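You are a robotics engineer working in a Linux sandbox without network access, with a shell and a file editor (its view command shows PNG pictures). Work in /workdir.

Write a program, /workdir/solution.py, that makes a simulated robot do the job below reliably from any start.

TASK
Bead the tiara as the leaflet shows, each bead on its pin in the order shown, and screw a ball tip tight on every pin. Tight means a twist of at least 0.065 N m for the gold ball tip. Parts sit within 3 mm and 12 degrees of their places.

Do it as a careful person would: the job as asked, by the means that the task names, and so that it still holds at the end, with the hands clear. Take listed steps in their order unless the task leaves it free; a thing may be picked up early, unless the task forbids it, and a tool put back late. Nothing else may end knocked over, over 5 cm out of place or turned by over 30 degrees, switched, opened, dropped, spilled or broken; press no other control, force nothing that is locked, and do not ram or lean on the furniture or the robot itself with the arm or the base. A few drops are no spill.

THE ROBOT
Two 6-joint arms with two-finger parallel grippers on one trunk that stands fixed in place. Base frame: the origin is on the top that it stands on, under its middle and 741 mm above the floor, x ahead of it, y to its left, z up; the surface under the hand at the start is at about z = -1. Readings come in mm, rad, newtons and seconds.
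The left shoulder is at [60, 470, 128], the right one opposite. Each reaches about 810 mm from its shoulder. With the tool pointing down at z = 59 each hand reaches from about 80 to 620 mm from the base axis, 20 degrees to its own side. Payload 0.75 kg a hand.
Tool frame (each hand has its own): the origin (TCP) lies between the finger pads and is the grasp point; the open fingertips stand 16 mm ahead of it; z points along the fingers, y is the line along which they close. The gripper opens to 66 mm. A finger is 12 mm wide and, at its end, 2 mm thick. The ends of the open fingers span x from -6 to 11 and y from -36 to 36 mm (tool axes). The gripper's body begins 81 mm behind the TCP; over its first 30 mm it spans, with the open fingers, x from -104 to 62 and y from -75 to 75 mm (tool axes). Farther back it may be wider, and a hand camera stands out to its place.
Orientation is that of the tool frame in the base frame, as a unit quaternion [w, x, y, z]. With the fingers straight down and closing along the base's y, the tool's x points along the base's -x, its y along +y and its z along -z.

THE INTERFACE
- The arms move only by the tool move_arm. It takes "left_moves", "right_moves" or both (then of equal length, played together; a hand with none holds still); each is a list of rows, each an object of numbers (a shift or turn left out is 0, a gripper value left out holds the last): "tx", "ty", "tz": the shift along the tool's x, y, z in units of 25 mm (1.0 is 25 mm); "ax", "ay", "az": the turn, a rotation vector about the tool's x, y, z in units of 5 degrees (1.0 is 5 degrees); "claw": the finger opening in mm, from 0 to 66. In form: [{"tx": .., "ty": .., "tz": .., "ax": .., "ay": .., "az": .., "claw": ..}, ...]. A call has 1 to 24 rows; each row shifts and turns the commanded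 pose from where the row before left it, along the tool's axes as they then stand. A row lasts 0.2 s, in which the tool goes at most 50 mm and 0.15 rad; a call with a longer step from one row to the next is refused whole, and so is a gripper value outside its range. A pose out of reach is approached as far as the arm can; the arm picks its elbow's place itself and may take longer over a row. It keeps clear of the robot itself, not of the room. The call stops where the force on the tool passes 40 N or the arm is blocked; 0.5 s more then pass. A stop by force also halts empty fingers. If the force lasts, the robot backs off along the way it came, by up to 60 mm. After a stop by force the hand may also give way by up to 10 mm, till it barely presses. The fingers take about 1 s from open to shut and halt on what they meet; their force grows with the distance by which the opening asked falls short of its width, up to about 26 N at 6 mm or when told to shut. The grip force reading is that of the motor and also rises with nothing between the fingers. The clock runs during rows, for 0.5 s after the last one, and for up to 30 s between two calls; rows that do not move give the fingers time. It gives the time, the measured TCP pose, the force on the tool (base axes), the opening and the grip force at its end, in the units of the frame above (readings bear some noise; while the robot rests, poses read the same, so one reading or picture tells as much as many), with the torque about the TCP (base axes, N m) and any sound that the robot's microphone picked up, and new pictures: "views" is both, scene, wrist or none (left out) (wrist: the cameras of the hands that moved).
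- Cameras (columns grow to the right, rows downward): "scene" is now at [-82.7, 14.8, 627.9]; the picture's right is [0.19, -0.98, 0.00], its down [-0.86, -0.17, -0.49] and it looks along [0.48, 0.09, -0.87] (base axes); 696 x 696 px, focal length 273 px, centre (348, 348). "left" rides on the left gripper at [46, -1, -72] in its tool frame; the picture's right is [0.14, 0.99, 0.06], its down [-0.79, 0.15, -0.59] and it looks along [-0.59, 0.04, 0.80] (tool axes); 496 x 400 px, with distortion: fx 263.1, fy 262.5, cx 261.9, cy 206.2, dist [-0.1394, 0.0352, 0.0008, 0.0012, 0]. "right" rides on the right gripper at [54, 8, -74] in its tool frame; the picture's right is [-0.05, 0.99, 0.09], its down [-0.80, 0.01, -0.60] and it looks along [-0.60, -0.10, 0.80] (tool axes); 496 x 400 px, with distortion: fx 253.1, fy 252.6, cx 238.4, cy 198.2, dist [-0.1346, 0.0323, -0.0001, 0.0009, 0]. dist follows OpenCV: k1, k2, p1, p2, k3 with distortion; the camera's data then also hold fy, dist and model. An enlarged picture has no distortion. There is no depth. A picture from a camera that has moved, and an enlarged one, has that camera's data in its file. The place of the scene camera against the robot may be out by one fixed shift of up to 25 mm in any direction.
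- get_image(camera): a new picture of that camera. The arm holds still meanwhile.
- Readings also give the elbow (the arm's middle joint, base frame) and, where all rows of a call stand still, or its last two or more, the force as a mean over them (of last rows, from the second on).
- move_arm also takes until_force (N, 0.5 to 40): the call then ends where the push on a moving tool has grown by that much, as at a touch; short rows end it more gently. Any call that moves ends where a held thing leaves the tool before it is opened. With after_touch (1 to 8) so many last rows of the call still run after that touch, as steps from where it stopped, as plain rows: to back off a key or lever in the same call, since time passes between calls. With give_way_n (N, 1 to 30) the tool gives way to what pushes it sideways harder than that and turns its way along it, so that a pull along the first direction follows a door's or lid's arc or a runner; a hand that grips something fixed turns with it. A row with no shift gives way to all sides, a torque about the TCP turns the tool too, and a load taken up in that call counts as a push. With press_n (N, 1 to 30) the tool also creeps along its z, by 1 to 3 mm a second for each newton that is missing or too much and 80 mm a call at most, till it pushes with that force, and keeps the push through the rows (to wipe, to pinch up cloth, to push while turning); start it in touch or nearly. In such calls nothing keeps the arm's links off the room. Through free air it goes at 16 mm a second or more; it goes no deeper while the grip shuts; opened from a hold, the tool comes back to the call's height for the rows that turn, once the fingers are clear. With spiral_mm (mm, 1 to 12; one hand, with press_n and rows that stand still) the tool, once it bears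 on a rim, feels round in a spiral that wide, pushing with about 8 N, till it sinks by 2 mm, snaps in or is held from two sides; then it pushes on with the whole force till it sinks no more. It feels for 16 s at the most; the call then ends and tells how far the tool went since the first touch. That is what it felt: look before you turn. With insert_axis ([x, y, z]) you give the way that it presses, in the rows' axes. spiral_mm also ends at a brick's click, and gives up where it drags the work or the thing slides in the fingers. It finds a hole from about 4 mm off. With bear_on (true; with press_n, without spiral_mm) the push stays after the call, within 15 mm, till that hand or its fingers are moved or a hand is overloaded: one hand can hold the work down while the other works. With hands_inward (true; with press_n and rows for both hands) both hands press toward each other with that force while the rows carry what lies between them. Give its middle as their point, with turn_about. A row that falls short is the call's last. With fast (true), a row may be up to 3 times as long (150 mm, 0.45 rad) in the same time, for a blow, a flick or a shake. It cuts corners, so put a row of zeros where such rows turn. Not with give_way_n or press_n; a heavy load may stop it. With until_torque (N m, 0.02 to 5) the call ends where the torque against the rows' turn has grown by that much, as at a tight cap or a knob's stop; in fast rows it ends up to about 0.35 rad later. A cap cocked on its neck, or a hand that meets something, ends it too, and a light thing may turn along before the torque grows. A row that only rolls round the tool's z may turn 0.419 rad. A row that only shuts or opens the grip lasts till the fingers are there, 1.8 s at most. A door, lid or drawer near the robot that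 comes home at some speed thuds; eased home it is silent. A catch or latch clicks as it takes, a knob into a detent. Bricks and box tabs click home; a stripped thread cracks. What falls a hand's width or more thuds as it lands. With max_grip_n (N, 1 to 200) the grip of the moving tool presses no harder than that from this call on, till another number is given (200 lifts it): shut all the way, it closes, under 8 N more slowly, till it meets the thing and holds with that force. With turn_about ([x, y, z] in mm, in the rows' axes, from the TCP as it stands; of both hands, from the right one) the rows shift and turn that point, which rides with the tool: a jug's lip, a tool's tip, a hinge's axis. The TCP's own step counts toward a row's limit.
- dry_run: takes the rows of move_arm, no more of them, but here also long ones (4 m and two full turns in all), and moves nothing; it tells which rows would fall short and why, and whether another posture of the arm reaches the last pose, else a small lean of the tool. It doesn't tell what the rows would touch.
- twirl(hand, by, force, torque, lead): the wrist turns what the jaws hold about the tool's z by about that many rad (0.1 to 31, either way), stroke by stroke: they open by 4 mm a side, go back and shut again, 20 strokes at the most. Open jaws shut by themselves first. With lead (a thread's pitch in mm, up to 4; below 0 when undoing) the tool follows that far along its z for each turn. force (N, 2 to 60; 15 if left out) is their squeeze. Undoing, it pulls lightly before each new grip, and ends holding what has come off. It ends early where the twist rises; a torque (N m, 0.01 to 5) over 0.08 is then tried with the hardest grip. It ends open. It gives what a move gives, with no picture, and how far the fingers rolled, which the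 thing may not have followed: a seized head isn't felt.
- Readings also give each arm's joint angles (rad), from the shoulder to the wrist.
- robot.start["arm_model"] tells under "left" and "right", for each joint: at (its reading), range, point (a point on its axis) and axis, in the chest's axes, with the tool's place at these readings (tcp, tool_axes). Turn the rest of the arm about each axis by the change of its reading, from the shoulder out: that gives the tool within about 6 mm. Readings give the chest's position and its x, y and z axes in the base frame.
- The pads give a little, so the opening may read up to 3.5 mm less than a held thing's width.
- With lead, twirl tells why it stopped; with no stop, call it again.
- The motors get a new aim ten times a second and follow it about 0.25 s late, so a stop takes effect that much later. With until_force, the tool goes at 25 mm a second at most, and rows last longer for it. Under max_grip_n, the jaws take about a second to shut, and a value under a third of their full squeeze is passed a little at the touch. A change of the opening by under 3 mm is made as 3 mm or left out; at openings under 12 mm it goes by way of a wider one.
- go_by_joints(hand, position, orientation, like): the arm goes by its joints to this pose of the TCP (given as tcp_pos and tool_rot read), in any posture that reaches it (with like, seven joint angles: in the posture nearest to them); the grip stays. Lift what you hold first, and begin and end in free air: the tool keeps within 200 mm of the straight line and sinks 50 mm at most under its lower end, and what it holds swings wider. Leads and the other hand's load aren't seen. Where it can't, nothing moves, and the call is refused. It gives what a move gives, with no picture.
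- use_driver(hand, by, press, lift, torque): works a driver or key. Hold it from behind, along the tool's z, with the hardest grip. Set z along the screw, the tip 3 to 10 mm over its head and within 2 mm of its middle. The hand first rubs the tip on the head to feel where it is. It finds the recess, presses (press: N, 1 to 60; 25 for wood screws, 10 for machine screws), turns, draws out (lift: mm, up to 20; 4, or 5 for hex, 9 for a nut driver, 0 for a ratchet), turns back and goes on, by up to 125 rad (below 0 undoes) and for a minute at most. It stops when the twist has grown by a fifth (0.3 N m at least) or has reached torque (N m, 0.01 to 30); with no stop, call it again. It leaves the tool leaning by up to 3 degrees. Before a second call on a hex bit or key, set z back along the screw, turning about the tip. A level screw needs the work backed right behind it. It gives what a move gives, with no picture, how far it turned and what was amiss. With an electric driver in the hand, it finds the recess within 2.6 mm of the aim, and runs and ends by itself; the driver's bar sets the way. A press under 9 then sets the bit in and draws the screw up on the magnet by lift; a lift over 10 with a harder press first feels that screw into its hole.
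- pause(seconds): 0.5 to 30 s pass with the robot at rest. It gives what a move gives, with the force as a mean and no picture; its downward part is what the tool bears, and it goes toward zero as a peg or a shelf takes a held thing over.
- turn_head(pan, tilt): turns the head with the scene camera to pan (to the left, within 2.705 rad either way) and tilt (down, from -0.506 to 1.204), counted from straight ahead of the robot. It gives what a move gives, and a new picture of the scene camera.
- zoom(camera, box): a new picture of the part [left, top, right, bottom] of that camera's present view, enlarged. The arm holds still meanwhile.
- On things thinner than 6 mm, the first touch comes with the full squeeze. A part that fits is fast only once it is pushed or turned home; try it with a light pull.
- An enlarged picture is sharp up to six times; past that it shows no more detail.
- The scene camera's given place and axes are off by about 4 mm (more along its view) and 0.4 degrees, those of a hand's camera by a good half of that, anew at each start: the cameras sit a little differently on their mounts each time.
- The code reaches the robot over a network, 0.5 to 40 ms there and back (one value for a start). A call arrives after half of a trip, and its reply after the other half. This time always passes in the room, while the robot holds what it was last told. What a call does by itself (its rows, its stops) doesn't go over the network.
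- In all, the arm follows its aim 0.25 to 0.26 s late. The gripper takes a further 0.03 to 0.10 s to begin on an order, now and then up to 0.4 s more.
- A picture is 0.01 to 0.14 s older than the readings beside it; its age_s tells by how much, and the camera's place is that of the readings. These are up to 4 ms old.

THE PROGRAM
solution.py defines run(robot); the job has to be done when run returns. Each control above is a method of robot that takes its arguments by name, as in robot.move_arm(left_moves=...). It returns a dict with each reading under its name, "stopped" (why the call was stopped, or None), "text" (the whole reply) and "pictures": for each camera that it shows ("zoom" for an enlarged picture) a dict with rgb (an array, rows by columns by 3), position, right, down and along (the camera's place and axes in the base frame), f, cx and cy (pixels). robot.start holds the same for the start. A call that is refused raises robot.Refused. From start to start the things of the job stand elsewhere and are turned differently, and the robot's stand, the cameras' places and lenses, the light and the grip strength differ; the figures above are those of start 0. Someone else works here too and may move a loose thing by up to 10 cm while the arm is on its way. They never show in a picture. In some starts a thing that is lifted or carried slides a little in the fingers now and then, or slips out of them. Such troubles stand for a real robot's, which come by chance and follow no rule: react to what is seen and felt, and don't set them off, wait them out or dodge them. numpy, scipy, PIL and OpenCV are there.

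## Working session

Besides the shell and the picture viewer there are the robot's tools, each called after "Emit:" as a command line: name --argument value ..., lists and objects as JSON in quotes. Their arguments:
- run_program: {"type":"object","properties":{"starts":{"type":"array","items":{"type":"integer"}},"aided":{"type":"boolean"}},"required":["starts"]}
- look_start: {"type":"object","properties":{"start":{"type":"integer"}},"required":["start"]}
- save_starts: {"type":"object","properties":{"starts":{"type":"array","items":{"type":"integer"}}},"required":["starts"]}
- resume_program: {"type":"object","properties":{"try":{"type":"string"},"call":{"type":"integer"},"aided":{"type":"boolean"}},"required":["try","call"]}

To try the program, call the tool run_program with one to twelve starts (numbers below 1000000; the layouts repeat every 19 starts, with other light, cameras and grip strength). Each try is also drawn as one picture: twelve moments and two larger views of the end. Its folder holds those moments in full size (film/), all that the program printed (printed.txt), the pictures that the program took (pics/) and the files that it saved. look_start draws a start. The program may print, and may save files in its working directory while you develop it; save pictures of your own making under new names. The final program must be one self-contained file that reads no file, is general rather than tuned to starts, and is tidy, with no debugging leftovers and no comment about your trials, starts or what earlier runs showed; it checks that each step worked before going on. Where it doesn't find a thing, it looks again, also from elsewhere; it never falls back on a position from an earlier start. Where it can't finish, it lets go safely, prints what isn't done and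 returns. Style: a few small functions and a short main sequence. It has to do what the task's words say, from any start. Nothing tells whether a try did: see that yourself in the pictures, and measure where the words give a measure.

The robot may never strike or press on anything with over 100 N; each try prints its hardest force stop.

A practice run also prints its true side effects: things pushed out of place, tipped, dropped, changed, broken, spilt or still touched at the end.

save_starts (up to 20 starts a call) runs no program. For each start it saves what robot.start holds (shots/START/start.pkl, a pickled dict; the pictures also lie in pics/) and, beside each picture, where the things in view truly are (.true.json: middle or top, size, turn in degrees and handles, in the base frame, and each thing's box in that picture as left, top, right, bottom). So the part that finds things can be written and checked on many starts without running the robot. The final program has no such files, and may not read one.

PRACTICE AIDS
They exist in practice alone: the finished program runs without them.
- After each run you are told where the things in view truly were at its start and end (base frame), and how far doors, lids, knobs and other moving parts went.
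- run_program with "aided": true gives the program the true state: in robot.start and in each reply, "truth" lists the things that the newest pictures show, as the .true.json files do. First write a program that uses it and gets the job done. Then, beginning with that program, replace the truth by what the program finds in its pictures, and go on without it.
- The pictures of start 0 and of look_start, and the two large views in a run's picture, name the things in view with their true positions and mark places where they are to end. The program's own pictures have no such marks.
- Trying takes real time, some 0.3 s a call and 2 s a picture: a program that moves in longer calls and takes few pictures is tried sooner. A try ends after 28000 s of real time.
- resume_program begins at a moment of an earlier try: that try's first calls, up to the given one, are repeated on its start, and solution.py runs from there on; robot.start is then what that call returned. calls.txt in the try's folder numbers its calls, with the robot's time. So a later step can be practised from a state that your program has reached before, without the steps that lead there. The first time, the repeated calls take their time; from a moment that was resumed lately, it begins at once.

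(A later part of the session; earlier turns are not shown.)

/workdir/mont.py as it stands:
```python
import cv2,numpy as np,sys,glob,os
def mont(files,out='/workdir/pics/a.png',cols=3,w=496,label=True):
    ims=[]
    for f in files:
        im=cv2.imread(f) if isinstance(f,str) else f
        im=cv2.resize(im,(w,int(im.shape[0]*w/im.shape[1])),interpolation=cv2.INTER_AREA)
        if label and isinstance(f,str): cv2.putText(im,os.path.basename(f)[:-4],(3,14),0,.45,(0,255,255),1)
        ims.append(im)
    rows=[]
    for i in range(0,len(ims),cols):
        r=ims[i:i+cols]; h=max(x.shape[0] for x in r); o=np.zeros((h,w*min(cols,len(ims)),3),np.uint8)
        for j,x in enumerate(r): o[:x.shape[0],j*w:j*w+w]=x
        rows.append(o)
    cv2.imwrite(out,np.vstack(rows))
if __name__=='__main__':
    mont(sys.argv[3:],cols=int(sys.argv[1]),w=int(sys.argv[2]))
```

```bash
cd /workdir; mkdir -p src; cat > src/a_geom.py <<'E'
import numpy as np
import cv2

UP = np.array([0.0, 0.0, 1.0])


def turn(vector):
    """Rotation matrix of a rotation vector."""
    return cv2.Rodrigues(np.asarray(vector, float))[0]


def rotvec(R):
    return Rotation.from_matrix(R).as_rotvec()


def unit(v):
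    v = np.asarray(v, float)
    return v / (np.linalg.norm(v, axis=-1, keepdims=True) + 1e-12)


def pointing_down(yaw, tilt=0.0):
    """Tool axes, fingers down; a tilt (degrees) above 0 lifts the camera's side."""
    return turn(UP * np.radians(yaw)) @ np.diag([-1.0, 1.0, -1.0]) @ turn([0, np.radians(tilt), 0])
E
sed -i 's/^import cv2$/import cv2\nfrom scipy.spatial.transform import Rotation/' src/a_geom.py
cat > src/b_arm.py <<'E'


SIX = [0, 1, 3, 4, 5, 6]


class Chain:
    """Kinematics of one arm."""

    def __init__(self, start, side):
        model, chest = start["arm_model"][side], np.array([0, 0, start["chest position"][2]])
        self.at, self.limits = np.array(model["at"])[SIX], np.array(model["range"])[SIX]
        self.points, self.axes = np.array(model["point"])[SIX] + chest, unit(np.array(model["axis"])[SIX])
        self.tcp = np.array(model["tcp"]) + chest
        self.tool = turn(rotvec(np.array(model["tool_axes"]).T))

    def forward(self, q):
        """TCP, tool axes and Jacobian."""
        R, shift, axes, points = np.eye(3), np.zeros(3), [], []
        for axis, point, angle in zip(self.axes, self.points, q - self.at):
            axes.append(R @ axis)
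            points.append(R @ point + shift)
            R = R @ turn(axis * angle)
            shift = points[-1] - R @ point
        p, axes = R @ self.tcp + shift, np.array(axes)
        return p, R @ self.tool, np.vstack([np.cross(axes, p - np.array(points)).T, axes.T])
E
cat > e4.py <<'E'
from xl import *
E
cat > e4.py <<'E'
import pickle
def qof(K,r,side):
    q=np.array(r[side+'_joint angles'])[SIX]; p,R,J=K.forward(q); w,x,y,z=r[side+'_tool_rot']
    e=np.r_[r[side+'_tcp_pos']-p,rotvec(Rotation.from_quat([x,y,z,w]).as_matrix()@R.T)]
    W=np.array([1/.15]*3+[1/.001]*3)
    return q+np.linalg.lstsq(np.vstack([J*W[:,None],np.eye(6)/.0006]),np.r_[e*W,np.zeros(6)],rcond=None)[0]
def rows(K,c0,c1,nmin=1):
    for n in range(nmin,99):
        P=[K.forward(c0+(c1-c0)*i/n) for i in range(n+1)]
        st=[np.r_[a[1].T@(b[0]-a[0])/25,np.degrees(rotvec(a[1].T@b[1]))/5] for a,b in zip(P,P[1:])]
        if max(np.linalg.norm(s[:3]) for s in st)<1.9 and max(np.linalg.norm(s[3:]) for s in st)<1.65: break
    return [dict(zip(('tx','ty','tz','ax','ay','az'),map(float,s))) for s in st]
def ik(K,p,R,q):
    q=q.copy()
    for i in range(40):
        p0,R0,J=K.forward(q); d=np.linalg.lstsq(J,np.r_[p-p0,rotvec(R@R0.T)],rcond=None)[0]; q+=d*min(1,.3/(abs(d).max()+1e-9))
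    return q
def run(robot):
    log=[]
    for side,sg in(('right',-1),('left',1)):
        K=Chain(robot.start,side); c=K.at.copy()
        def go(c1,tag,hold=0):
            nonlocal c
            rs=rows(K,c,c1)+[{}]*hold
            for i in range(0,len(rs),24): r=robot.move_arm(**{side+'_moves':rs[i:i+24]})
            c=c1.copy(); log.append((side,tag,c.copy(),qof(K,r,side),np.array(r[side+'_joint angles'])[SIX]))
        for k,P in enumerate(([250,sg*300,100],[260,sg*120,150],[230,sg*-10,150])):
            c0=ik(K,np.array(P,float),pointing_down(0),c); go(c0,(k,'go'))
            D=np.array([1,1,1,1,-1,1.])
            for i in range(2):
                go(c0+.03*D,(k,'+')); go(c0-.03*D,(k,'-'))
            go(c0+.01*D,(k,'+'),hold=2)
            for i in range(1,7): go(c0+(.01+.002*i)*D,(k,'s'))
        go(ik(K,np.array([300,sg*420,220.]),pointing_down(0),c),(9,'go'))
    pickle.dump(log,open('log.pkl','wb'))
E
cat src/a_geom.py src/b_arm.py e4.py > solution.py
```

```text
(no output)
```

Emit:
run_program --starts '[13,18]'

```text
start 13: the program ran to its end; ended at 67 s after 74 calls; force stops 0; side effects: none; picture: runs/006_start13/film.png
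truly, at the start (base frame, mm): large purple bead middle [159.0, 233.0, 12.0], turned 23.0 degrees; white bead middle [67.0, 196.0, 9.0], turned 158.0 degrees; red bead middle [124.0, 181.0, 11.0], turned -102.0 degrees; long blue bead middle [129.0, 29.0, 10.0], turned 52.0 degrees; red bead middle [96.0, 61.0, 11.0], turned -36.0 degrees; white bead middle [269.0, -179.0, 9.0], turned -100.0 degrees; red bead middle [239.0, -123.0, 11.0], turned 21.0 degrees; white bead middle [247.0, 204.0, 9.0], turned 177.0 degrees; long blue bead middle [47.0, 240.0, -1.0], turned -134.0 degrees; long blue bead middle [219.0, 403.0, -2.0], turned 46.0 degrees; gold ball tip middle [336.0, 366.0, -1.0], turned -90.0 degrees; gold ball tip middle [307.0, -67.0, 10.0], turned 147.0 degrees; gold ball tip middle [45.0, 289.0, -1.0], turned -103.0 degrees; gold ball tip middle [116.0, -167.0, 10.0], turned 138.0 degrees; gold ball tip middle [153.0, 381.0, -1.0], turned -31.0 degrees; green bead middle [103.0, 321.0, 11.0], turned -87.0 degrees
truly, at the end (base frame, mm): large purple bead middle [159.0, 233.0, 12.0], turned 23.0 degrees; white bead middle [67.0, 196.0, 9.0], turned 158.0 degrees; red bead middle [124.0, 181.0, 11.0], turned -102.0 degrees; long blue bead middle [129.0, 29.0, 10.0], turned 52.0 degrees; red bead middle [96.0, 61.0, 11.0], turned -36.0 degrees; white bead middle [269.0, -179.0, 9.0], turned -100.0 degrees; red bead middle [239.0, -123.0, 11.0], turned 21.0 degrees; white bead middle [247.0, 204.0, 9.0], turned 177.0 degrees; long blue bead middle [47.0, 240.0, -1.0], turned -134.0 degrees; long blue bead middle [219.0, 403.0, -2.0], turned 46.0 degrees; gold ball tip middle [336.0, 366.0, -1.0], turned -90.0 degrees; gold ball tip middle [307.0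, -67.0, 10.0], turned 147.0 degrees; gold ball tip middle [45.0, 289.0, -1.0], turned -103.0 degrees; gold ball tip middle [116.0, -167.0, 10.0], turned 138.0 degrees; gold ball tip middle [153.0, 381.0, -1.0], turned -31.0 degrees; green bead middle [103.0, 321.0, 11.0], turned -87.0 degrees

start 18: the program ran to its end; ended at 67 s after 74 calls; force stops 0; side effects: none; picture: runs/006_start18/film.png
truly, at the start (base frame, mm): large purple bead middle [313.0, -108.0, 12.0], turned -162.0 degrees; white bead middle [319.0, 8.0, 9.0], turned 166.0 degrees; red bead middle [60.0, -157.0, 0.0], turned -146.0 degrees; long blue bead middle [245.0, 276.0, 9.0], turned -131.0 degrees; red bead middle [106.0, 225.0, 10.0], turned 41.0 degrees; white bead middle [313.0, -24.0, 9.0], turned 17.0 degrees; red bead middle [183.0, 198.0, 10.0], turned -149.0 degrees; white bead middle [76.0, 129.0, -2.0], turned -45.0 degrees; long blue bead middle [148.0, 244.0, 9.0], turned -47.0 degrees; long blue bead middle [172.0, 376.0, -1.0], turned -180.0 degrees; gold ball tip middle [58.0, 88.0, -1.0], turned 88.0 degrees; gold ball tip middle [84.0, -85.0, 0.0], turned 129.0 degrees; gold ball tip middle [228.0, -49.0, 10.0], turned 29.0 degrees; gold ball tip middle [220.0, -206.0, 10.0], turned -172.0 degrees; green bead middle [137.0, 277.0, 10.0], turned -89.0 degrees; yellow bead middle [202.0, -172.0, 9.0], turned -89.0 degrees
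truly, at the end (base frame, mm): large purple bead middle [313.0, -108.0, 12.0], turned -162.0 degrees; white bead middle [319.0, 8.0, 9.0], turned 166.0 degrees; red bead middle [60.0, -157.0, 0.0], turned -146.0 degrees; long blue bead middle [245.0, 276.0, 9.0], turned -131.0 degrees; red bead middle [106.0, 225.0, 10.0], turned 41.0 degrees; white bead middle [313.0, -24.0, 9.0], turned 17.0 degrees; red bead middle [183.0, 198.0, 10.0], turned -149.0 degrees; white bead middle [76.0, 129.0, -2.0], turned -45.0 degrees; long blue bead middle [148.0, 244.0, 9.0], turned -47.0 degrees; long blue bead middle [172.0, 376.0, -1.0], turned -180.0 degrees; gold ball tip middle [58.0, 88.0, -1.0], turned 88.0 degrees; gold ball tip middle [84.0, -85.0, 0.0], turned 129.0 degrees; gold ball tip middle [228.0, -49.0, 10.0], turned 29.0 degrees; gold ball tip middle [220.0, -206.0, 10.0], turned -172.0 degrees; green bead middle [137.0, 277.0, 10.0], turned -89.0 degrees; yellow bead middle [202.0, -172.0, 9.0], turned -89.0 degrees
```

```bash
cd /workdir; cat > an4.py <<'E'
import glob,pickle,numpy as np
np.set_printoptions(precision=1,suppress=True,linewidth=170)
D=np.array([1,1,1,1,-1,1.])
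for d in sorted(glob.glob('runs/*/log.pkl'))[-2:]:
    log=pickle.load(open(d,'rb'))
    for side in('left','right'):
        for k in range(3):
            g=lambda t:np.array([(l[2]-l[3])*1e3*D for l in log if l[0]==side and l[1]==(k,t)])
            a,b,s=g('+'),g('-'),g('s')
            print(side,k,'half',(a[:2].mean(0)-b.mean(0))/2,'mid',(a[:2].mean(0)+b.mean(0))/2,'hold',a[2]-a[:2].mean(0),'small',s.mean(0)-a[:2].mean(0),s.std(0))
print(s)
print(np.array([l[3]*1e3 for l in log if l[0]==side and l[1]==(k,'s')]))
E
python3 an4.py
```

```text
left 0 half [3.9 9.3 7.1 5.5 2.8 2.2] mid [ 7.4 -6.2  3.3  9.3  1.7  3. ] hold [-11.8  -3.1  -6.8   0.5  -5.7 -13.5] small [-10.    2.   -8.   -1.1  -4.1 -10. ] [0.9 1.9 2.1 2.9 0.7 4.3]
left 1 half [ 0.3 13.4  7.1  5.4  3.7  0.8] mid [ -3.4 -12.7  -1.2  14.    0.3  -7.1] hold [ 4.2 -1.6  0.2 -3.5  2.2  6.1] small [ 4.  -0.9 -0.3 -2.1 -0.3  4. ] [1.1 1.2 1.7 2.2 1.3 1.1]
left 2 half [-1.  16.2  3.6  5.2  2.4  2. ] mid [ -3.1 -22.2   6.5  13.5   4.6  -4.4] hold [-0.3 -5.   6.4 -2.7 -1.9 -2. ] small [ 3.8 -2.1 -4.  -2.5 -4.4  0.3] [1.4 1.3 2.9 2.  1.4 1.5]
right 0 half [5.2 9.6 9.9 4.2 7.2 5.2] mid [ -8.7  -0.4   0.8  12.1   4.3 -14.1] hold [ -5.6   1.6  -5.8   1.4 -10.3  -8.2] small [-1.  -4.8 -4.   0.6 -9.6 -2.5] [1.5 1.4 1.5 1.5 2.4 2.6]
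right 1 half [ 1.1 13.4  5.9  3.3  1.6  1.5] mid [ -3.  -11.1  -3.3  15.    2.4  -6.8] hold [ 2.2 -4.9  5.6 -2.9  2.5  2.7] small [ 2.1 -2.6  1.7 -0.1 -3.8  0.9] [1.  1.5 1.5 1.3 1.9 1.2]
right 2 half [-0.9 14.3  9.1  3.6  3.9  2.5] mid [ -1.5 -14.3  -5.7  16.    1.   -2.1] hold [ -1.8   1.9 -13.4   0.9  -5.4  -3.6] small [ 1.7 -1.8 -7.7  0.4 -4.1 -1.7] [1.  2.5 3.1 2.7 1.5 2.2]
left 0 half [ 1.6  6.6 10.8  6.3  5.1 -0. ] mid [-3.8  2.  -2.3  7.7  1.5 -6.4] hold [-0.3  0.1 -3.2 -5.4 -0.1  2.9] small [ 2.2 -1.8 -1.9 -2.8 -2.3  4.4] [1.7 1.9 1.5 1.5 1.2 1.5]
left 1 half [ 1.8 12.7  6.9  3.2  2.   1.7] mid [ -2.1 -11.5   2.6  10.6   4.4  -3.2] hold [ 1.  -3.6  4.3 -1.4  3.3 -1.4] small [ 1.2 -2.6  1.7 -0.4 -0.2 -2.7] [1.7 1.9 1.7 2.3 1.7 1.6]
left 2 half [-0.2 14.8  8.1  4.2  3.6  3.2] mid [  0.  -19.4   3.7  10.    4.   -0.2] hold [-1.9 -1.6  4.6 -1.5  4.  -0.8] small [ 1.4  2.1 -3.8  0.7 -3.3 -3.5] [1.2 2.2 2.5 2.  2.  1.3]
right 0 half [1.7 9.  7.5 4.4 2.9 1.8] mid [-2.6 -1.2 -2.8 12.8 -0.5 -7.6] hold [ 2.6 -1.7 -4.6 -1.3 -5.6 -0.8] small [ 0.5 -2.3 -0.5 -1.5 -2.   0. ] [1.4 1.  1.3 2.1 1.6 2. ]
right 1 half [ 2.5 12.5  6.7  3.8  0.7  3.2] mid [ -4.  -12.6  -1.9  15.4   2.4  -8.2] hold [-2.8  0.9 -1.9  0.7 -0.  -4.2] small [-0.2  1.7 -3.3 -2.6 -3.1 -0.2] [1.1 1.2 0.9 1.9 1.4 1.4]
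right 2 half [-0.9 14.4  5.9  5.5  1.3  2.5] mid [ -3.  -21.6   2.   14.2   3.   -3.3] hold [-1.6  2.9 -5.1 -2.2 -2.  -2.8] small [ 2.4  1.8 -6.5 -0.8 -3.1  1.5] [0.8 1.8 1.8 0.7 2.  1. ]
[[-3.3 -2.7 -0.1 19.6 -0.2 -1.5]
 [-1.3 -5.6  2.1 17.5  0.7  0.5]
 [-1.1 -3.9 -1.  19.5 -0.8  1.3]
 [-0.7 -6.5  0.4 18.8  0.8  1.4]
 [-1.2 -5.7  2.5 18.8  1.3  1.3]
 [-1.2 -8.2  4.5 19.4  5.3  1.3]]
[[1245.7  571.9 1029.7   -6.9 1554.8 1243. ]
 [1245.7  576.7 1029.5   -2.8 1553.7 1243. ]
 [1247.5  577.1 1034.6   -2.8 1550.2 1244.2]
 [1249.1  581.7 1035.2   -0.1 1549.9 1246. ]
 [1251.6  582.9 1035.1    1.9 1548.3 1248.2]
 [1253.6  587.4 1035.1    3.3 1550.3 1250.1]]
```

```bash
cd /workdir; cat > an4.py <<'E'
import glob,pickle,numpy as np
exec(open('src/a_geom.py').read()); exec(open('src/b_arm.py').read())
np.set_printoptions(precision=1,suppress=True,linewidth=170)
log=pickle.load(open('runs/006_start13/log.pkl','rb')); st=pickle.load(open('shots/13/start.pkl','rb'))
K=Chain(st,'left')
for l in log:
    if l[0]=='left' and l[1][0]<2:
        a,b=K.forward(l[2]),K.forward(l[3])
        print(l[1],(l[2]-l[3])*1e3,a[0]-b[0],rotvec(a[1]@b[1].T)*1e3,(l[3]-l[4])*1e3)
E
python3 an4.py
```

```text
(0, 'go') [ 14.1 -17.   15.    9.3  -9.7  12.6] [-5.4 -2.2  0.3] [-13.9  -3.3   2.6] [-0.2  0.1 -0.3  0.2 -0.   0.2]
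(0, '+') [ 9.9  4.9 10.  16.1 -6.5  1.5] [-5.4 -2.2 -3.8] [-4.3 15.7 -0.3] [ 0.   0.1 -0.2  0.4 -0.2  0.4]
(0, '-') [  5.  -15.   -3.1   5.9   1.3   0.7] [-0.8 -2.4  4.7] [-14.9  -9.3  -2. ] [-0.1 -0.  -0.2 -0.4  0.   0.2]
(0, '+') [12.7  1.2 11.  13.6 -2.6  8.8] [-6.3 -1.8 -3.1] [-1.7 15.1  2.8] [ 0.2 -0.2 -0.3 -0.1 -0.1  0.1]
(0, '-') [  2.1 -16.1  -4.5   1.7   1.    0.9] [ 0.6 -1.6  5.4] [-13.9 -14.1  -0.5] [-0.2 -0.8 -0.7 -0.2  0.4 -0. ]
(0, '+') [-0.5  0.   3.7 15.3  1.2 -8.4] [-2.9 -0.9 -1. ] [-6.8 12.8 -0.8] [0.4 0.  0.  0.2 0.1 0.2]
(0, 's') [ 1.1  1.9  5.3 17.5 -0.8 -8. ] [-3.5 -1.3 -1.9] [-7.2 15.2 -0.9] [ 0.8  0.1  0.5  0.   0.1 -0.2]
(0, 's') [ 1.7  3.8  4.   9.2 -0.5 -1.4] [-2.4 -0.6 -2. ] [-1.1 10.8  1.2] [ 0.1  0.2 -0.2  0.3 -0.1  0.2]
(0, 's') [ 2.4  6.   2.8 11.3 -0.5  0.3] [-2.6 -1.2 -2.2] [-1.6 12.9  3.1] [-0.5  0.  -0.1  0.2 -0.2  0.6]
(0, 's') [ 1.1  8.1 -1.1 13.1  0.5 -0.8] [-1.8 -1.9 -1.7] [-3.4 13.4  4.3] [-0.3 -0.1 -0.1  0.4 -0.2  0.6]
(0, 's') [ -0.4   5.1   0.9  14.6   0.2 -10.6] [-2.1 -1.5 -1.5] [-5.4 13.3 -3.2] [ 0.3 -0.1 -0.1  0.9  0.1  0.5]
(0, 's') [ 1.6  5.5  3.  16.6 -1.5 -8.6] [-3.  -1.8 -2.1] [-6.1 15.1 -2.2] [ 0.3 -0.4 -0.3  0.9 -0.2  0.4]
(1, 'go') [ -4.    2.7 -16.   10.6  10.4  -7.1] [ 0.7 -2.2  3.6] [-7.7  7.5 -0.7] [-0.4  0.3  0.3  0.   0.3 -0.3]
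(1, '+') [-2.5 -2.3  9.9 18.5 -5.6 -6.1] [-3.   0.2 -1.8] [-6.8 16.7  1.4] [ 0.1  0.3  0.3  0.2  0.3 -0.2]
(1, '-') [ -4.6 -25.7  -7.4  11.   -0.1 -10.3] [ 0.2 -0.9 12.5] [-33.6  -7.9  -3.8] [ 0.2 -0.3 -0.4 -0.4 -0.2 -0. ]
(1, '+') [-3.8  3.8  2.  20.4 -2.5 -6.6] [-2.2 -1.1 -2. ] [-6.5 19.   2.7] [-0.6 -0.8 -0.8  0.2  0.2  0.3]
(1, '-') [ -2.9 -26.5  -9.2   6.2   6.9  -5.5] [-0.   0.  13.4] [-27.6  -9.8  -1.2] [-0.4 -0.5 -0.6 -0.6 -0.2  0.1]
(1, '+') [ 1.1 -0.9  6.2 15.9 -6.2 -0.3] [-3.3 -1.3 -1.5] [-8.4 13.1  2.3] [-0.5 -0.1  0.  -0.3 -0.1 -0. ]
(1, 's') [ 1.9 -1.4  7.8 17.6 -5.3 -2.1] [-4.2 -1.1 -1.7] [-7.3 15.6  0.1] [ 0.7  0.4  0.4  0.  -0.  -0.3]
(1, 's') [-0.2 -0.6  7.9 19.8 -3.8 -3.4] [-4.  -0.6 -2. ] [-6.2 18.6  1.5] [-0.2 -0.4  0.3 -0.1  0.5  0. ]
(1, 's') [ 1.6  1.1  3.8 13.6 -1.8 -1.5] [-3.2 -1.  -1.5] [-3.8 13.   0.2] [-0.  -0.1 -0.6  0.  -0.5  0.1]
(1, 's') [ 1.6 -1.7  3.8 15.9 -2.3 -1.5] [-3.5 -1.3 -0.4] [-7.6 13.4  0.9] [ 0.  -0.3 -0.5 -0.2 -0.   0.2]
(1, 's') [ 1.3 -0.3  5.3 17.7 -4.  -1.5] [-3.8 -1.3 -1.4] [-7.4 15.6  1.6] [ 0.3  0.3 -0.1 -0.1 -0.3  0.2]
(1, 's') [-1.2  1.6  5.6 19.7 -5.  -4.4] [-3.2 -1.1 -2.2] [-7.3 17.9  1.8] [-0.2  0.4  0.6 -0.1  0.7  0.1]
```

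```bash
cd /workdir; sed -n '1,/^def run/p' e4.py | head -n -1 > xl.py; cat > e5.py <<'E'
def run(robot):
    log=[]; side='left'
    K=Chain(robot.start,side); c=K.at.copy()
    def mv(rs,tag):
        r=robot.move_arm(left_moves=rs); log.append((tag,qof(K,r,side),r['left_tcp_pos'],r['left_torque'],r['time']))
    c0=ik(K,np.array([250,250,150.]),pointing_down(0),c); mv(rows(K,c,c0),'go')
    for i in range(22): mv([{'tz':.04}],'tz')
    for i in range(12): mv([{'az':.04}],'az')
    for i in range(12): mv([{'ay':.04}],'ay')
    for i in range(4):
        mv([{'tz':-.8}],'up'); mv([{'tz':.8}],'dn')
    for i in range(4):
        mv([{'tz':-.2}]*4,'up4'); mv([{'tz':.2}]*4,'dn4')
    for i in range(4):
        mv([{'ty':-.8}],'l'); mv([{'ty':.8}],'r')
    pickle.dump(log,open('log.pkl','wb'))
E
cat src/a_geom.py src/b_arm.py xl.py e5.py > solution.py
```

```text
(no output)
```

Emit:
run_program --starts '[13]'

```text
start 13: the program ran to its end; ended at 56 s after 71 calls; force stops 0; side effects: none; picture: runs/007_start13/film.png
truly, at the start (base frame, mm): large purple bead middle [159.0, 233.0, 12.0], turned 23.0 degrees; white bead middle [67.0, 196.0, 9.0], turned 158.0 degrees; red bead middle [124.0, 181.0, 11.0], turned -102.0 degrees; long blue bead middle [129.0, 29.0, 10.0], turned 52.0 degrees; red bead middle [96.0, 61.0, 11.0], turned -36.0 degrees; white bead middle [269.0, -179.0, 9.0], turned -100.0 degrees; red bead middle [239.0, -123.0, 11.0], turned 21.0 degrees; white bead middle [247.0, 204.0, 9.0], turned 177.0 degrees; long blue bead middle [47.0, 240.0, -1.0], turned -134.0 degrees; long blue bead middle [219.0, 403.0, -2.0], turned 46.0 degrees; gold ball tip middle [336.0, 366.0, -1.0], turned -90.0 degrees;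 gold ball tip middle [307.0, -67.0, 10.0], turned 147.0 degrees; gold ball tip middle [45.0, 289.0, -1.0], turned -103.0 degrees; gold ball tip middle [116.0, -167.0, 10.0], turned 138.0 degrees; gold ball tip middle [153.0, 381.0, -1.0], turned -31.0 degrees; green bead middle [103.0, 321.0, 11.0], turned -87.0 degrees
truly, at the end (base frame, mm): large purple bead middle [159.0, 233.0, 12.0], turned 23.0 degrees; white bead middle [67.0, 196.0, 9.0], turned 158.0 degrees; red bead middle [124.0, 181.0, 11.0], turned -102.0 degrees; long blue bead middle [129.0, 29.0, 10.0], turned 52.0 degrees; red bead middle [96.0, 61.0, 11.0], turned -36.0 degrees; white bead middle [269.0, -179.0, 9.0], turned -100.0 degrees; red bead middle [239.0, -123.0, 11.0], turned 21.0 degrees; white bead middle [247.0, 204.0, 9.0], turned 177.0 degrees; long blue bead middle [47.0, 240.0, -1.0], turned -134.0 degrees; long blue bead middle [219.0, 403.0, -2.0], turned 46.0 degrees; gold ball tip middle [336.0, 366.0, -1.0], turned -90.0 degrees; gold ball tip middle [307.0, -67.0, 10.0], turned 147.0 degrees; gold ball tip middle [45.0, 289.0, -1.0], turned -103.0 degrees; gold ball tip middle [116.0, -167.0, 10.0], turned 138.0 degrees; gold ball tip middle [153.0, 381.0, -1.0], turned -31.0 degrees; green bead middle [103.0, 321.0, 11.0], turned -87.0 degrees
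```

```bash
cd /workdir; cat > an5.py <<'E'
import glob,pickle,numpy as np
np.set_printoptions(precision=1,suppress=True,linewidth=170)
log=pickle.load(open(sorted(glob.glob('runs/*/log.pkl'))[-1],'rb'))
for l in log: print(l[0],np.round((l[1]-log[0][1])*1e3).astype(int),*l[2])
E
python3 an5.py
```

```text
go [0 0 0 0 0 0] 251.0 252.0 154.1
tz [ 1  4  2  0 -5  5] 251.4 251.3 152.3
tz [ 1  5  4 -1 -9  5] 251.5 251.2 151.4
tz [  2   6   7   0 -14   5] 251.3 251.2 150.3
tz [  1   7  12   0 -19   5] 251.1 251.4 148.4
tz [  1   7  12   0 -19   5] 251.1 251.4 148.4
tz [  1   8  17   0 -24   5] 251.0 251.8 146.7
tz [  2  11  19   0 -28   5] 251.1 251.2 145.6
tz [  3  14  21   0 -33   7] 251.0 250.5 144.2
tz [  3  14  24   0 -36   7] 251.0 250.8 143.3
tz [  3  14  26   0 -40   7] 251.1 250.8 142.4
tz [  2  16  30   0 -47   7] 251.2 250.9 140.7
tz [  3  17  31   0 -49   7] 251.0 250.7 140.2
tz [  3  18  33   0 -50   7] 251.1 250.8 139.3
tz [  3  23  34   0 -54   7] 251.3 250.6 137.7
tz [  3  23  37   0 -58   7] 251.3 250.3 136.6
tz [  3  23  40   0 -61   7] 251.3 250.6 136.0
tz [  3  25  42   0 -65   7] 251.3 250.6 134.9
tz [  3  25  44   0 -68   7] 251.4 250.5 134.2
tz [  3  27  45   0 -71   7] 251.4 250.4 133.2
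tz [  2  28  47   0 -75   7] 251.8 250.2 132.3
tz [  3  30  51   0 -78   7] 251.4 250.5 130.8
tz [  3  31  53   0 -84   7] 251.4 250.3 130.0
az [  3  31  55  -3 -88   5] 252.0 250.4 129.3
az [  3  31  55  -3 -88   5] 251.9 250.5 129.1
az [  2  32  55  -2 -87  -4] 251.9 250.5 129.1
az [  2  32  55  -2 -87  -4] 251.9 250.5 129.1
az [  2  32  55  -1 -87 -13] 251.8 250.4 129.1
az [  2  32  55  -1 -87 -13] 251.8 250.4 129.1
az [  3  32  55  -1 -87 -19] 251.7 250.3 129.1
az [  3  32  55  -1 -87 -19] 251.7 250.3 129.1
az [  3  31  56   0 -88 -28] 251.6 250.3 129.1
az [  3  31  56   0 -88 -28] 251.6 250.3 129.1
az [  3  31  56   0 -88 -37] 251.5 250.2 129.1
az [  3  31  56   0 -88 -37] 251.5 250.2 129.1
ay [  3  31  56   0 -88 -37] 251.5 250.2 129.1
ay [  3  31  56   0 -88 -37] 251.5 250.2 129.1
ay [  3  31  56   0 -88 -37] 251.5 250.2 129.1
ay [  1  35  56   7 -81 -42] 250.0 250.8 127.7
ay [ -1  35  56   7 -78 -44] 249.8 251.6 127.9
ay [ -1  36  56   6 -78 -44] 249.9 251.8 127.5
ay [ -6  40  54  16 -73 -52] 249.4 251.9 127.2
ay [ -7  40  54  16 -73 -53] 249.7 252.2 127.2
ay [ -7  40  54  16 -73 -53] 249.7 252.2 127.2
ay [ -7  39  52  18 -66 -54] 249.1 252.4 127.8
ay [-13  44  49  26 -59 -64] 248.7 252.8 127.4
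ay [-13  44  49  26 -59 -64] 248.7 252.8 127.4
up [-15  44   3  26   5 -65] 249.8 252.3 140.6
dn [-16  46  33  26 -52 -67] 251.5 250.8 131.2
up [-16  46   0  26   6 -68] 250.7 252.2 140.7
dn [-17  47  30  26 -50 -68] 252.2 250.5 131.6
up [-16  46  -2  26   7 -68] 250.9 251.9 141.0
dn [-16  46  37  26 -52 -68] 251.0 251.7 130.0
up [-16  46  -2  26   6 -68] 251.0 251.7 141.3
dn [-17  47  31  26 -50 -68] 252.1 250.7 131.6
up4 [-17  44  -2  26   9 -68] 250.8 252.4 141.8
dn4 [-17  44  35  26 -52 -68] 251.6 251.4 131.3
up4 [-17  44   0  26   8 -68] 250.5 252.4 141.6
dn4 [-18  44  37  26 -54 -68] 251.8 251.7 130.8
up4 [-17  44  -1  25   7 -68] 251.0 252.2 141.7
dn4 [-17  45  34  26 -52 -68] 251.9 251.3 131.1
up4 [-18  44  -1  26   9 -68] 250.8 252.6 141.6
dn4 [-18  48  33  26 -54 -68] 252.6 250.8 130.6
l [ 24  91   0  27 -56 -28] 249.6 234.7 127.0
r [-14  65  33  27 -54 -63] 251.7 249.8 125.8
l [ 26  92  -2  28 -56 -26] 249.2 233.9 127.0
r [-12  68  33  27 -56 -61] 251.2 249.4 124.9
l [ 30  92   1  28 -57 -23] 247.9 233.6 126.4
r [ -9  65  38  28 -57 -58] 249.6 249.5 124.2
l [ 29  89   4  27 -58 -23] 248.1 234.1 126.3
r [-16  66  35  28 -57 -65] 251.7 250.0 125.0
```

```bash
cd /workdir; cat >> src/b_arm.py <<'E'

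    def inverse(self, p, R):
        """Joint angles for a pose, or None where it lies out of easy reach."""
        wrist = p - R[:, 2] * np.linalg.norm(self.tcp - self.points[4]) - self.points[1]
        if not 230 < np.linalg.norm(wrist) < 594:
            return None
        home = self.points[4] - self.points[1]
        swing = (np.arctan2(wrist[1], wrist[0]) - np.arctan2(home[1], home[0])) * self.axes[0, 2]
        q = np.array([self.at[0] + swing, 0.2, 1.4, 0.0, 1.5, 0.0])
        between = self.forward(q)[1].T @ R
        q[5] = -np.arctan2(between[1, 0] - between[0, 1], between[0, 0] + between[1, 1]) * np.sign(-self.axes[5] @ self.tool[:, 2])
        for _ in range(25):
            p0, R0, J = self.forward(q)
            step = np.linalg.solve(J, np.r_[p - p0, rotvec(R @ R0.T)])
            q += step * min(1, 0.4 / (abs(step).max() + 1e-12))
            if abs(step).max() < 1e-4:
                q[5] = (q[5] + np.pi) % (2 * np.pi) - np.pi
                inside = (q > self.limits[:, 0] + 0.07).all() and (q < self.limits[:, 1] - 0.07).all()
                return q if inside and q[4] > 0.4 and abs(q[3]) < 1.6 else None
        return None


class Arm:
    """One arm: moves along joint paths and allows for the joints' friction."""

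    def __init__(self, robot, side):
        self.robot, self.side = robot, side
        self.chain = Chain(robot.start, side)
        self.read(robot.start)
        self.lag = np.zeros(6)
        self.lens = {k: v for k, v in robot.start["pictures"][side].items() if k != "rgb"}
        p, R, _ = self.chain.forward(self.q)
        self.eye = R.T @ (self.lens["position"] - p)
        self.eye_axes = turn(rotvec(R.T @ np.array([self.lens[k] for k in ("right", "down", "along")]).T))

    def read(self, reply):
        """Take the joint angles that best agree with all readings of a reply."""
        q = np.array(reply[self.side + "_joint angles"])[SIX]
        p, R, J = self.chain.forward(q)
        read = Rotation.from_quat(np.roll(reply[self.side + "_tool_rot"], -1)).as_matrix()
        weight = np.array([1 / 0.15] * 3 + [1 / 0.001] * 3)
        miss = np.r_[reply[self.side + "_tcp_pos"] - p, rotvec(read @ R.T)] * weight
        self.q = q + np.linalg.lstsq(np.vstack([J * weight[:, None], np.eye(6) / 0.0006]), np.r_[miss, np.zeros(6)], rcond=None)[0]
        self.width, self.reply = reply[self.side + "_gripper_width"], reply

    def slack(self, q):
        """By how much the command has to lead each joint: its sag and its friction."""
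        reach = np.linalg.norm((self.chain.forward(q)[0] - self.chain.points[0])[:2])
        return np.array([0, 15 - 0.062 * reach, 0, 0, 0, 0]) / 1e3, np.array([1.2, 2.5 + 0.023 * reach, 6.5, 3.5, 2.5, 2]) / 1e3

    def rows(self, a, b, speed):
        """Rows of move_arm that take the command from joint angles a to b."""
        for n in range(1, 200):
            poses = [self.chain.forward(a + (b - a) * i / n) for i in range(n + 1)]
            steps = np.array([np.r_[R.T @ (p1 - p) / 25, np.degrees(rotvec(R.T @ R1)) / 5]
                              for (p, R, _), (p1, R1, _) in zip(poses, poses[1:])])
            if np.linalg.norm(steps[:, :3], axis=1).max() * 25 < speed * 0.2 and np.linalg.norm(steps[:, 3:], axis=1).max() < 1.6:
                break
        return [dict(zip(("tx", "ty", "tz", "ax", "ay", "az"), map(float, s))) for s in steps]

    def play(self, rows, **options):
        for i in range(0, len(rows), 24):
            self.read(self.robot.move_arm(**{self.side + "_moves": rows[i:i + 24]}, **options))
            if self.reply["stopped"]:
                break

    def follow(self, path, speed=200, rest=1, pressing=False, **options):
        """Move through a list of joint angles."""
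        before = last = self.q
        aim, lag, rows = self.q + self.lag, self.lag, []
        for goal in path:
            sag, friction = self.slack(goal)
            way = np.where(abs(goal - last) > 8e-4, np.sign(goal - last), 0)
            lag = np.where(way != 0, sag + way * friction, lag)
            rows += self.rows(aim, goal + lag, speed)
            aim, before, last = goal + lag, last, goal
        self.play(rows + [{}] * rest, **options)
        self.lag = aim - self.q
        if not pressing:
            slid = (way != 0) & ((self.q - before) * way > 0.003)
            self.lag = np.where(slid, lag, np.clip(self.lag, sag - friction, sag + friction))
E
cat > xl.py <<'E'

import pickle,time
np.set_printoptions(precision=2, suppress=True, linewidth=160)
def proj(pic,P):
    c=(np.atleast_2d(P)-pic['position'])@np.array([pic['right'],pic['down'],pic['along']]).T
    u=c[:,:2]/c[:,2:]
    if 'dist' in pic:
        r2=(u**2).sum(1,keepdims=True); k=pic['dist']; u=u*(1+k[0]*r2+k[1]*r2**2)
    return u*[pic['f'],pic.get('fy',pic['f'])]+[pic['cx'],pic['cy']]
def save(name,pic,**k):
    pic=dict(pic); pic.update(k)
    cv2.imwrite(name+'.png',pic['rgb'][:,:,::-1]); del pic['rgb']; pickle.dump(pic,open(name+'.pkl','wb'))
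def hz(A,P,z,tool=False):
    p,R,_=A.chain.forward(A.q)
    if tool: P=p+R@np.array(P,float)
    base=dict(A.lens); C=R@A.eye_axes
    base.update(position=p+R@A.eye,right=C[:,0],down=C[:,1],along=C[:,2])
    u=proj(base,P)[0]; w,h=248/z,200/z
    u=np.clip(u,[w,h],[496-w,400-h])
    pic=A.robot.zoom(camera=A.side,box=[float(x) for x in (u[0]-w,u[1]-h,u[0]+w,u[1]+h)])['pictures']['zoom']
    pic.update(q=A.q.copy(),side=A.side,width=A.width); return pic
def sz(robot,P,z):
    u=proj(robot.start['pictures']['scene'],np.array(P,float))[0]; w=348/z; u=np.clip(u,w,696-w)
    return robot.zoom(camera='scene',box=[float(x) for x in (u[0]-w,u[1]-w,u[0]+w,u[1]+w)])['pictures']['zoom']
def view_pose(A,P,R,dist,ang):
    d=np.array([-np.sin(np.radians(ang)),0,np.cos(np.radians(ang))])
    return np.array(P)-R@(A.eye+dist*d)
def high(A,p,R,z=175):
    for h in np.arange(max(z,p[2]),p[2]-1,-10):
        q=A.chain.inverse(np.array([p[0],p[1],h]),R)
        if q is not None: return q
def hop(A,p,R,z=175):
    p=np.array(p,float); q=A.chain.inverse(p,R)
    if q is None: return False
    p0,R0,_=A.chain.forward(A.q); a,b=high(A,p0,R0,z),high(A,p,R,z)
    A.follow([x for x in (a,b,q) if x is not None]); return True
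def park(A): hop(A,[320,A.chain.points[0][1]*.98,230],pointing_down(0))
E
cat > e6.py <<'E'
def run(robot):
    T=robot.start['truth']; pickle.dump(robot.start,open('start.pkl','wb'))
    arms=[Arm(robot,s) for s in('left','right')]
    for A in arms: park(A)
    tia=[t for t in T if t['name']=='tiara band'][0]; C=np.array(tia['centre'],float); C[2]=tia['foot_top_z'][0]+25
    save('scene6',sz(robot,C,6))
    for A in arms:
        s=A.side; sg=1 if s=='left' else -1
        for i,(yaw,tilt,dist) in enumerate([(0,0,235),(0,-20,235),(0,25,235),(-60*sg,0,235),(-60*sg,-25,235),(45*sg,0,235)]):
            R=pointing_down(yaw,tilt); p=view_pose(A,C,R,dist,20)
            if hop(A,p,R): save(f'{s}T{i}',hz(A,C,1.8))
        # convergence test
        R=pointing_down(0); p0=view_pose(A,C,R,235,20); rng=np.random.default_rng(1); hop(A,p0,R)
        for i in range(5):
            p=p0+rng.normal(size=3)*2; out=[]
            for k in range(3):
                A.follow([A.chain.inverse(p,R)]); out.append(A.chain.forward(A.q)[0]-p)
            print(s,*out); save(f'{s}S{i}',hz(A,C,1.8))
        n=0
        for t in T:
            if 'tiara' in t['name'] or t['centre'][1]*sg<60 or t['centre'][0]<110 or t['centre'][0]>400: continue
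            P=np.array(t['centre'],float); R=pointing_down(0); p=P-R@[0,0,50]
            if hop(A,p,R): save(f'{s}P{n}',hz(A,P,3),truth=t); n+=1
        hop(A,[230,sg*250,200],pointing_down(0))
        save(s+'Fa',hz(A,[6,-33,16],6,True)); save(s+'Fb',hz(A,[6,33,16],6,True))
        A.play([{'claw':15}]); save(s+'Fc',hz(A,[6,0,16],4,True)); A.play([{'claw':66}])
        if s=='left':
            for i,(yaw,tilt) in enumerate([(90,0),(0,0)]):
                R=turn([0,-np.radians(40),0])@pointing_down(yaw,0); p=np.array([300,130,230.])
                if hop(A,p,R): save(f'G{i}',sz(robot,p-R[:,2]*60,3),q=A.q)
        park(A)
E
cat src/a_geom.py src/b_arm.py xl.py e6.py > solution.py; python3 - <<'E'
exec(open('/workdir/solution.py').read())
st=pickle.load(open('/workdir/shots/1/start.pkl','rb'))
for side in('left','right'):
    K=Chain(st,side); t=time.time(); n=0
    for yaw in range(-180,180,45):
        print(side,yaw,K.inverse(np.array([280,30,100.]),pointing_down(yaw,20)))
    print(time.time()-t)
E
```

```text
left -180 [ 1.24  0.43  1.44 -0.36  1.18 -1.78]
left -135 [ 1.23  0.62  1.13 -0.31  1.56 -1.1 ]
left -90 [ 1.16  0.78  0.82 -0.14  1.86 -0.43]
left -45 [1.07 0.8  0.79 0.1  1.89 0.3 ]
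left 0 [0.99 0.65 1.06 0.29 1.62 0.98]
left 45 [0.97 0.46 1.39 0.36 1.25 1.64]
left 90 [1.04 0.32 1.61 0.22 0.92 2.5 ]
left 135 [ 1.16  0.31  1.63 -0.16  0.88 -2.69]
0.008794307708740234
right -180 [ 1.28  0.64  1.09 -0.34  1.32 -1.8 ]
right -135 [ 1.21  0.49  1.34 -0.17  0.99 -2.65]
right -90 [1.1  0.49 1.34 0.19 1.01 2.59]
right -45 [1.03 0.65 1.07 0.35 1.35 1.75]
right 0 None
right 45 None
right 90 None
right 135 None
0.0035657882690429688
```

Emit:
run_program --starts '[1]' --aided true

```text
start 1: the program crashed; ended at 74 s after 59 calls; force stops 0; side effects: none; picture: runs/008_start1/film.png
truly, at the start (base frame, mm): large purple bead middle [165.0, -76.0, 0.0], turned 35.0 degrees; white bead middle [201.0, 278.0, 8.0], turned 62.0 degrees; red bead middle [339.0, -224.0, -1.0], turned 33.0 degrees; long blue bead middle [336.0, 237.0, 8.0], turned 61.0 degrees; red bead middle [174.0, 24.0, -1.0], turned 167.0 degrees; white bead middle [361.0, 179.0, 8.0], turned 135.0 degrees; red bead middle [373.0, -147.0, 9.0], turned 104.0 degrees; white bead middle [264.0, 381.0, -3.0], turned -177.0 degrees; long blue bead middle [191.0, 216.0, 8.0], turned -5.0 degrees; long blue bead middle [220.0, -70.0, 8.0], turned -90.0 degrees; gold ball tip middle [190.0, -215.0, -3.0], turned -40.0 degrees; gold ball tip middle [148.0, 207.0, -2.0], turned 13.0 degrees; gold ball tip middle [426.0, 33.0, -2.0], turned 114.0 degrees; yellow bead middle [302.0, -126.0, 8.0], turned -84.0 degrees; tiara band middle [300.0, 101.0, 45.0], turned -84.0 degrees; tiara bead board middle [292.0, 100.0, 2.0], turned -84.0 degrees
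truly, at the end (base frame, mm): large purple bead middle [165.0, -76.0, 0.0], turned 35.0 degrees; white bead middle [201.0, 278.0, 8.0], turned 62.0 degrees; red bead middle [339.0, -224.0, -1.0], turned 33.0 degrees; long blue bead middle [336.0, 237.0, 8.0], turned 61.0 degrees; red bead middle [174.0, 24.0, -1.0], turned 167.0 degrees; white bead middle [361.0, 179.0, 8.0], turned 135.0 degrees; red bead middle [373.0, -147.0, 9.0], turned 104.0 degrees; white bead middle [264.0, 381.0, -3.0], turned -177.0 degrees; long blue bead middle [191.0, 216.0, 8.0], turned -5.0 degrees; long blue bead middle [220.0, -70.0, 8.0], turned -90.0 degrees; gold ball tip middle [190.0, -215.0, -3.0], turned -40.0 degrees; gold ball tip middle [148.0, 207.0, -2.0], turned 13.0 degrees; gold ball tip middle [426.0, 33.0, -2.0], turned 114.0 degrees; gold ball tip middle [224.0, 73.0, 9.0], turned -95.0 degrees; tiara band middle [300.0, 101.0, 45.0], turned -84.0 degrees; tiara bead board middle [292.0, 100.0, 2.0], turned -84.0 degrees
left [-0.07 -0.45 -0.13] [-0.51 -0.2   0.19] [ 1.02  0.64 -0.12]
left [ 0.32  1.29 -0.09] [-0.27  0.04 -0.62] [ 0.37 -0.23 -0.21]
left [-0.14  0.26 -0.06] [-0.65 -0.2  -1.67] [ 1.18 -0.62  1.7 ]
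left [ 0.17 -0.55 -2.32] [-0.61  0.33  0.12] [ 0.28 -0.68  0.2 ]
left [ 1.24  1.37 -0.5 ] [-0.27  0.15 -0.52] [ 0.24 -0.94 -0.14]
Traceback (most recent call last):
  File "solution.py", line 184, in run
    A.follow([A.chain.inverse(p,R)]); out.append(A.chain.forward(A.q)[0]-p)
    ~~~~~~~~^^^^^^^^^^^^^^^^^^^^^^^^
  File "solution.py", line 121, in follow
    sag, friction = self.slack(goal)
                    ~~~~~~~~~~^^^^^^
  File "solution.py", line 97, in slack
    reach = np.linalg.norm((self.chain.forward(q)[0] - self.chain.points[0])[:2])
                            ~~~~~~~~~~~~~~~~~~^^^
  File "solution.py", line 43, in forward
    for axis, point, angle in zip(self.axes, self.points, q - self.at):
                                                          ~~^~~~~~~~~
TypeError: unsupported operand type(s) for -: 'NoneType' and 'float'
```

```bash
cd /workdir; d=$(ls -d runs/* | tail -1); ls $d | grep png | tr '\n' ' '; python3 mont.py 4 400 $d/leftP*.png $d/rightP*.png $d/leftF*.png $d/rightFa.png
```

```text
G1.png film.png leftFa.png leftFb.png leftFc.png leftP0.png leftP1.png leftP2.png leftP3.png leftP4.png leftP5.png leftS0.png leftS1.png leftS2.png leftS3.png leftS4.png leftT0.png leftT1.png leftT2.png leftT3.png leftT4.png leftT5.png rightT4.png scene6.png [ WARN:0@0.036] global loadsave.cpp:275 findDecoder imread_('runs/008_start1/rightP*.png'): can't open/read file: check file path/integrity
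Traceback (most recent call last):
  File "/workdir/mont.py", line 16, in <module>
    mont(sys.argv[3:],cols=int(sys.argv[1]),w=int(sys.argv[2]))
    ~~~~^^^^^^^^^^^^^^^^^^^^^^^^^^^^^^^^^^^^^^^^^^^^^^^^^^^^^^^
  File "/workdir/mont.py", line 6, in mont
    im=cv2.resize(im,(w,int(im.shape[0]*w/im.shape[1])),interpolation=cv2.INTER_AREA)
                            ^^^^^^^^
AttributeError: 'NoneType' object has no attribute 'shape'
```

View /workdir/pics/a.png

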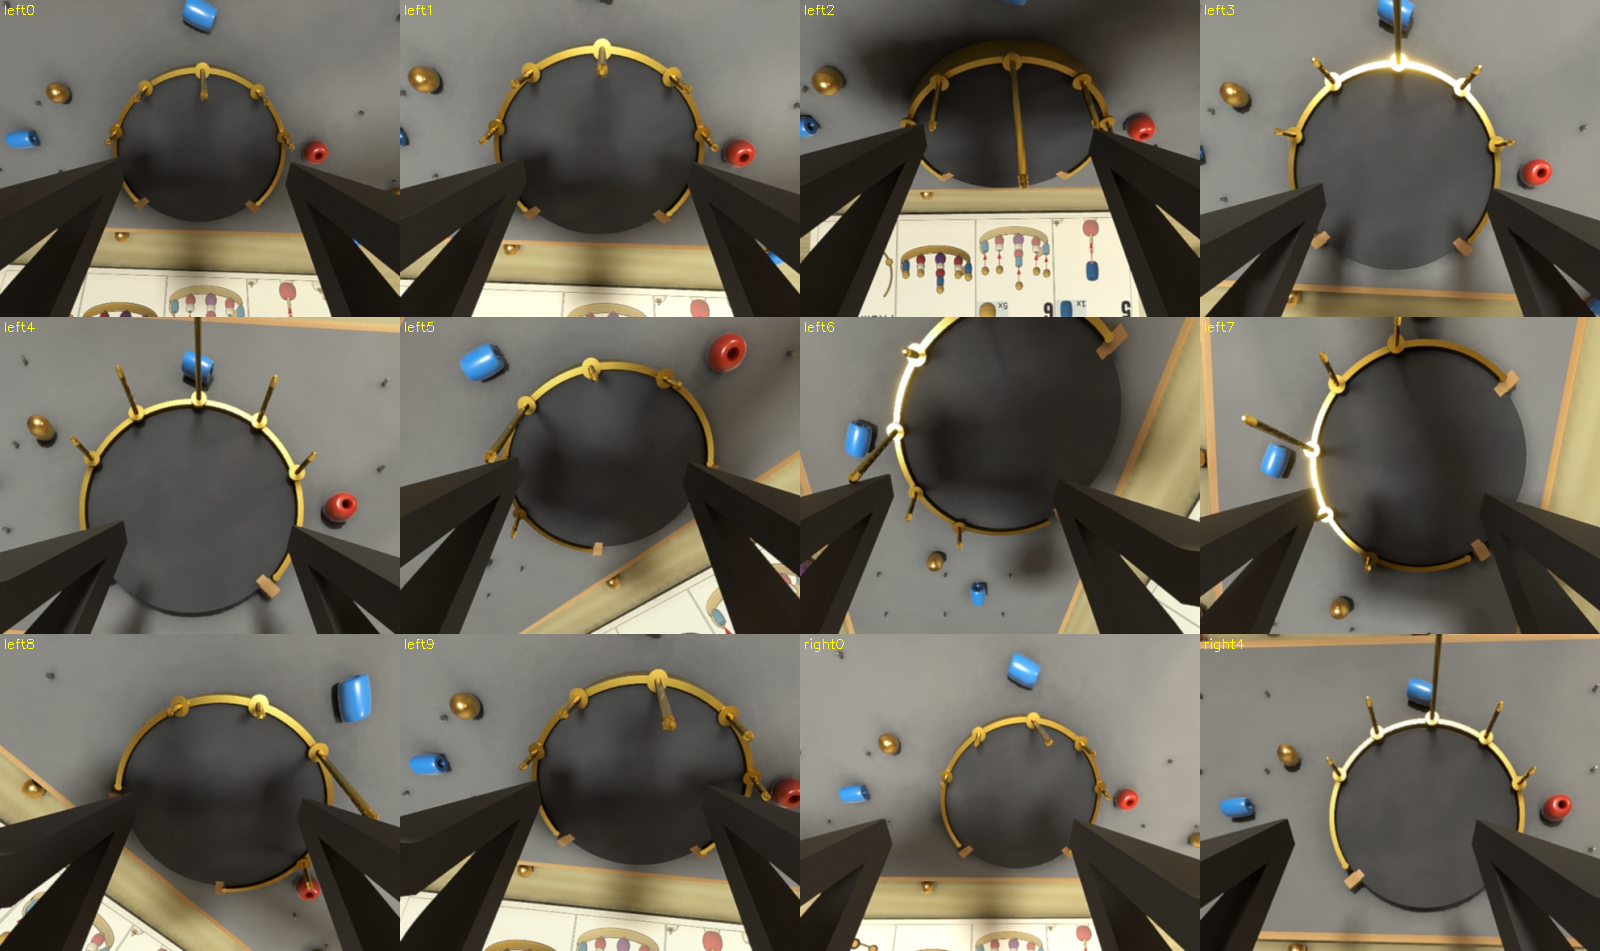

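```bash
cd /workdir; d=runs/008_start1; python3 mont.py 4 380 $d/leftP*.png $d/leftF*.png $d/G1.png $d/scene6.png $d/leftT1.png
```

```text
(no output)
```

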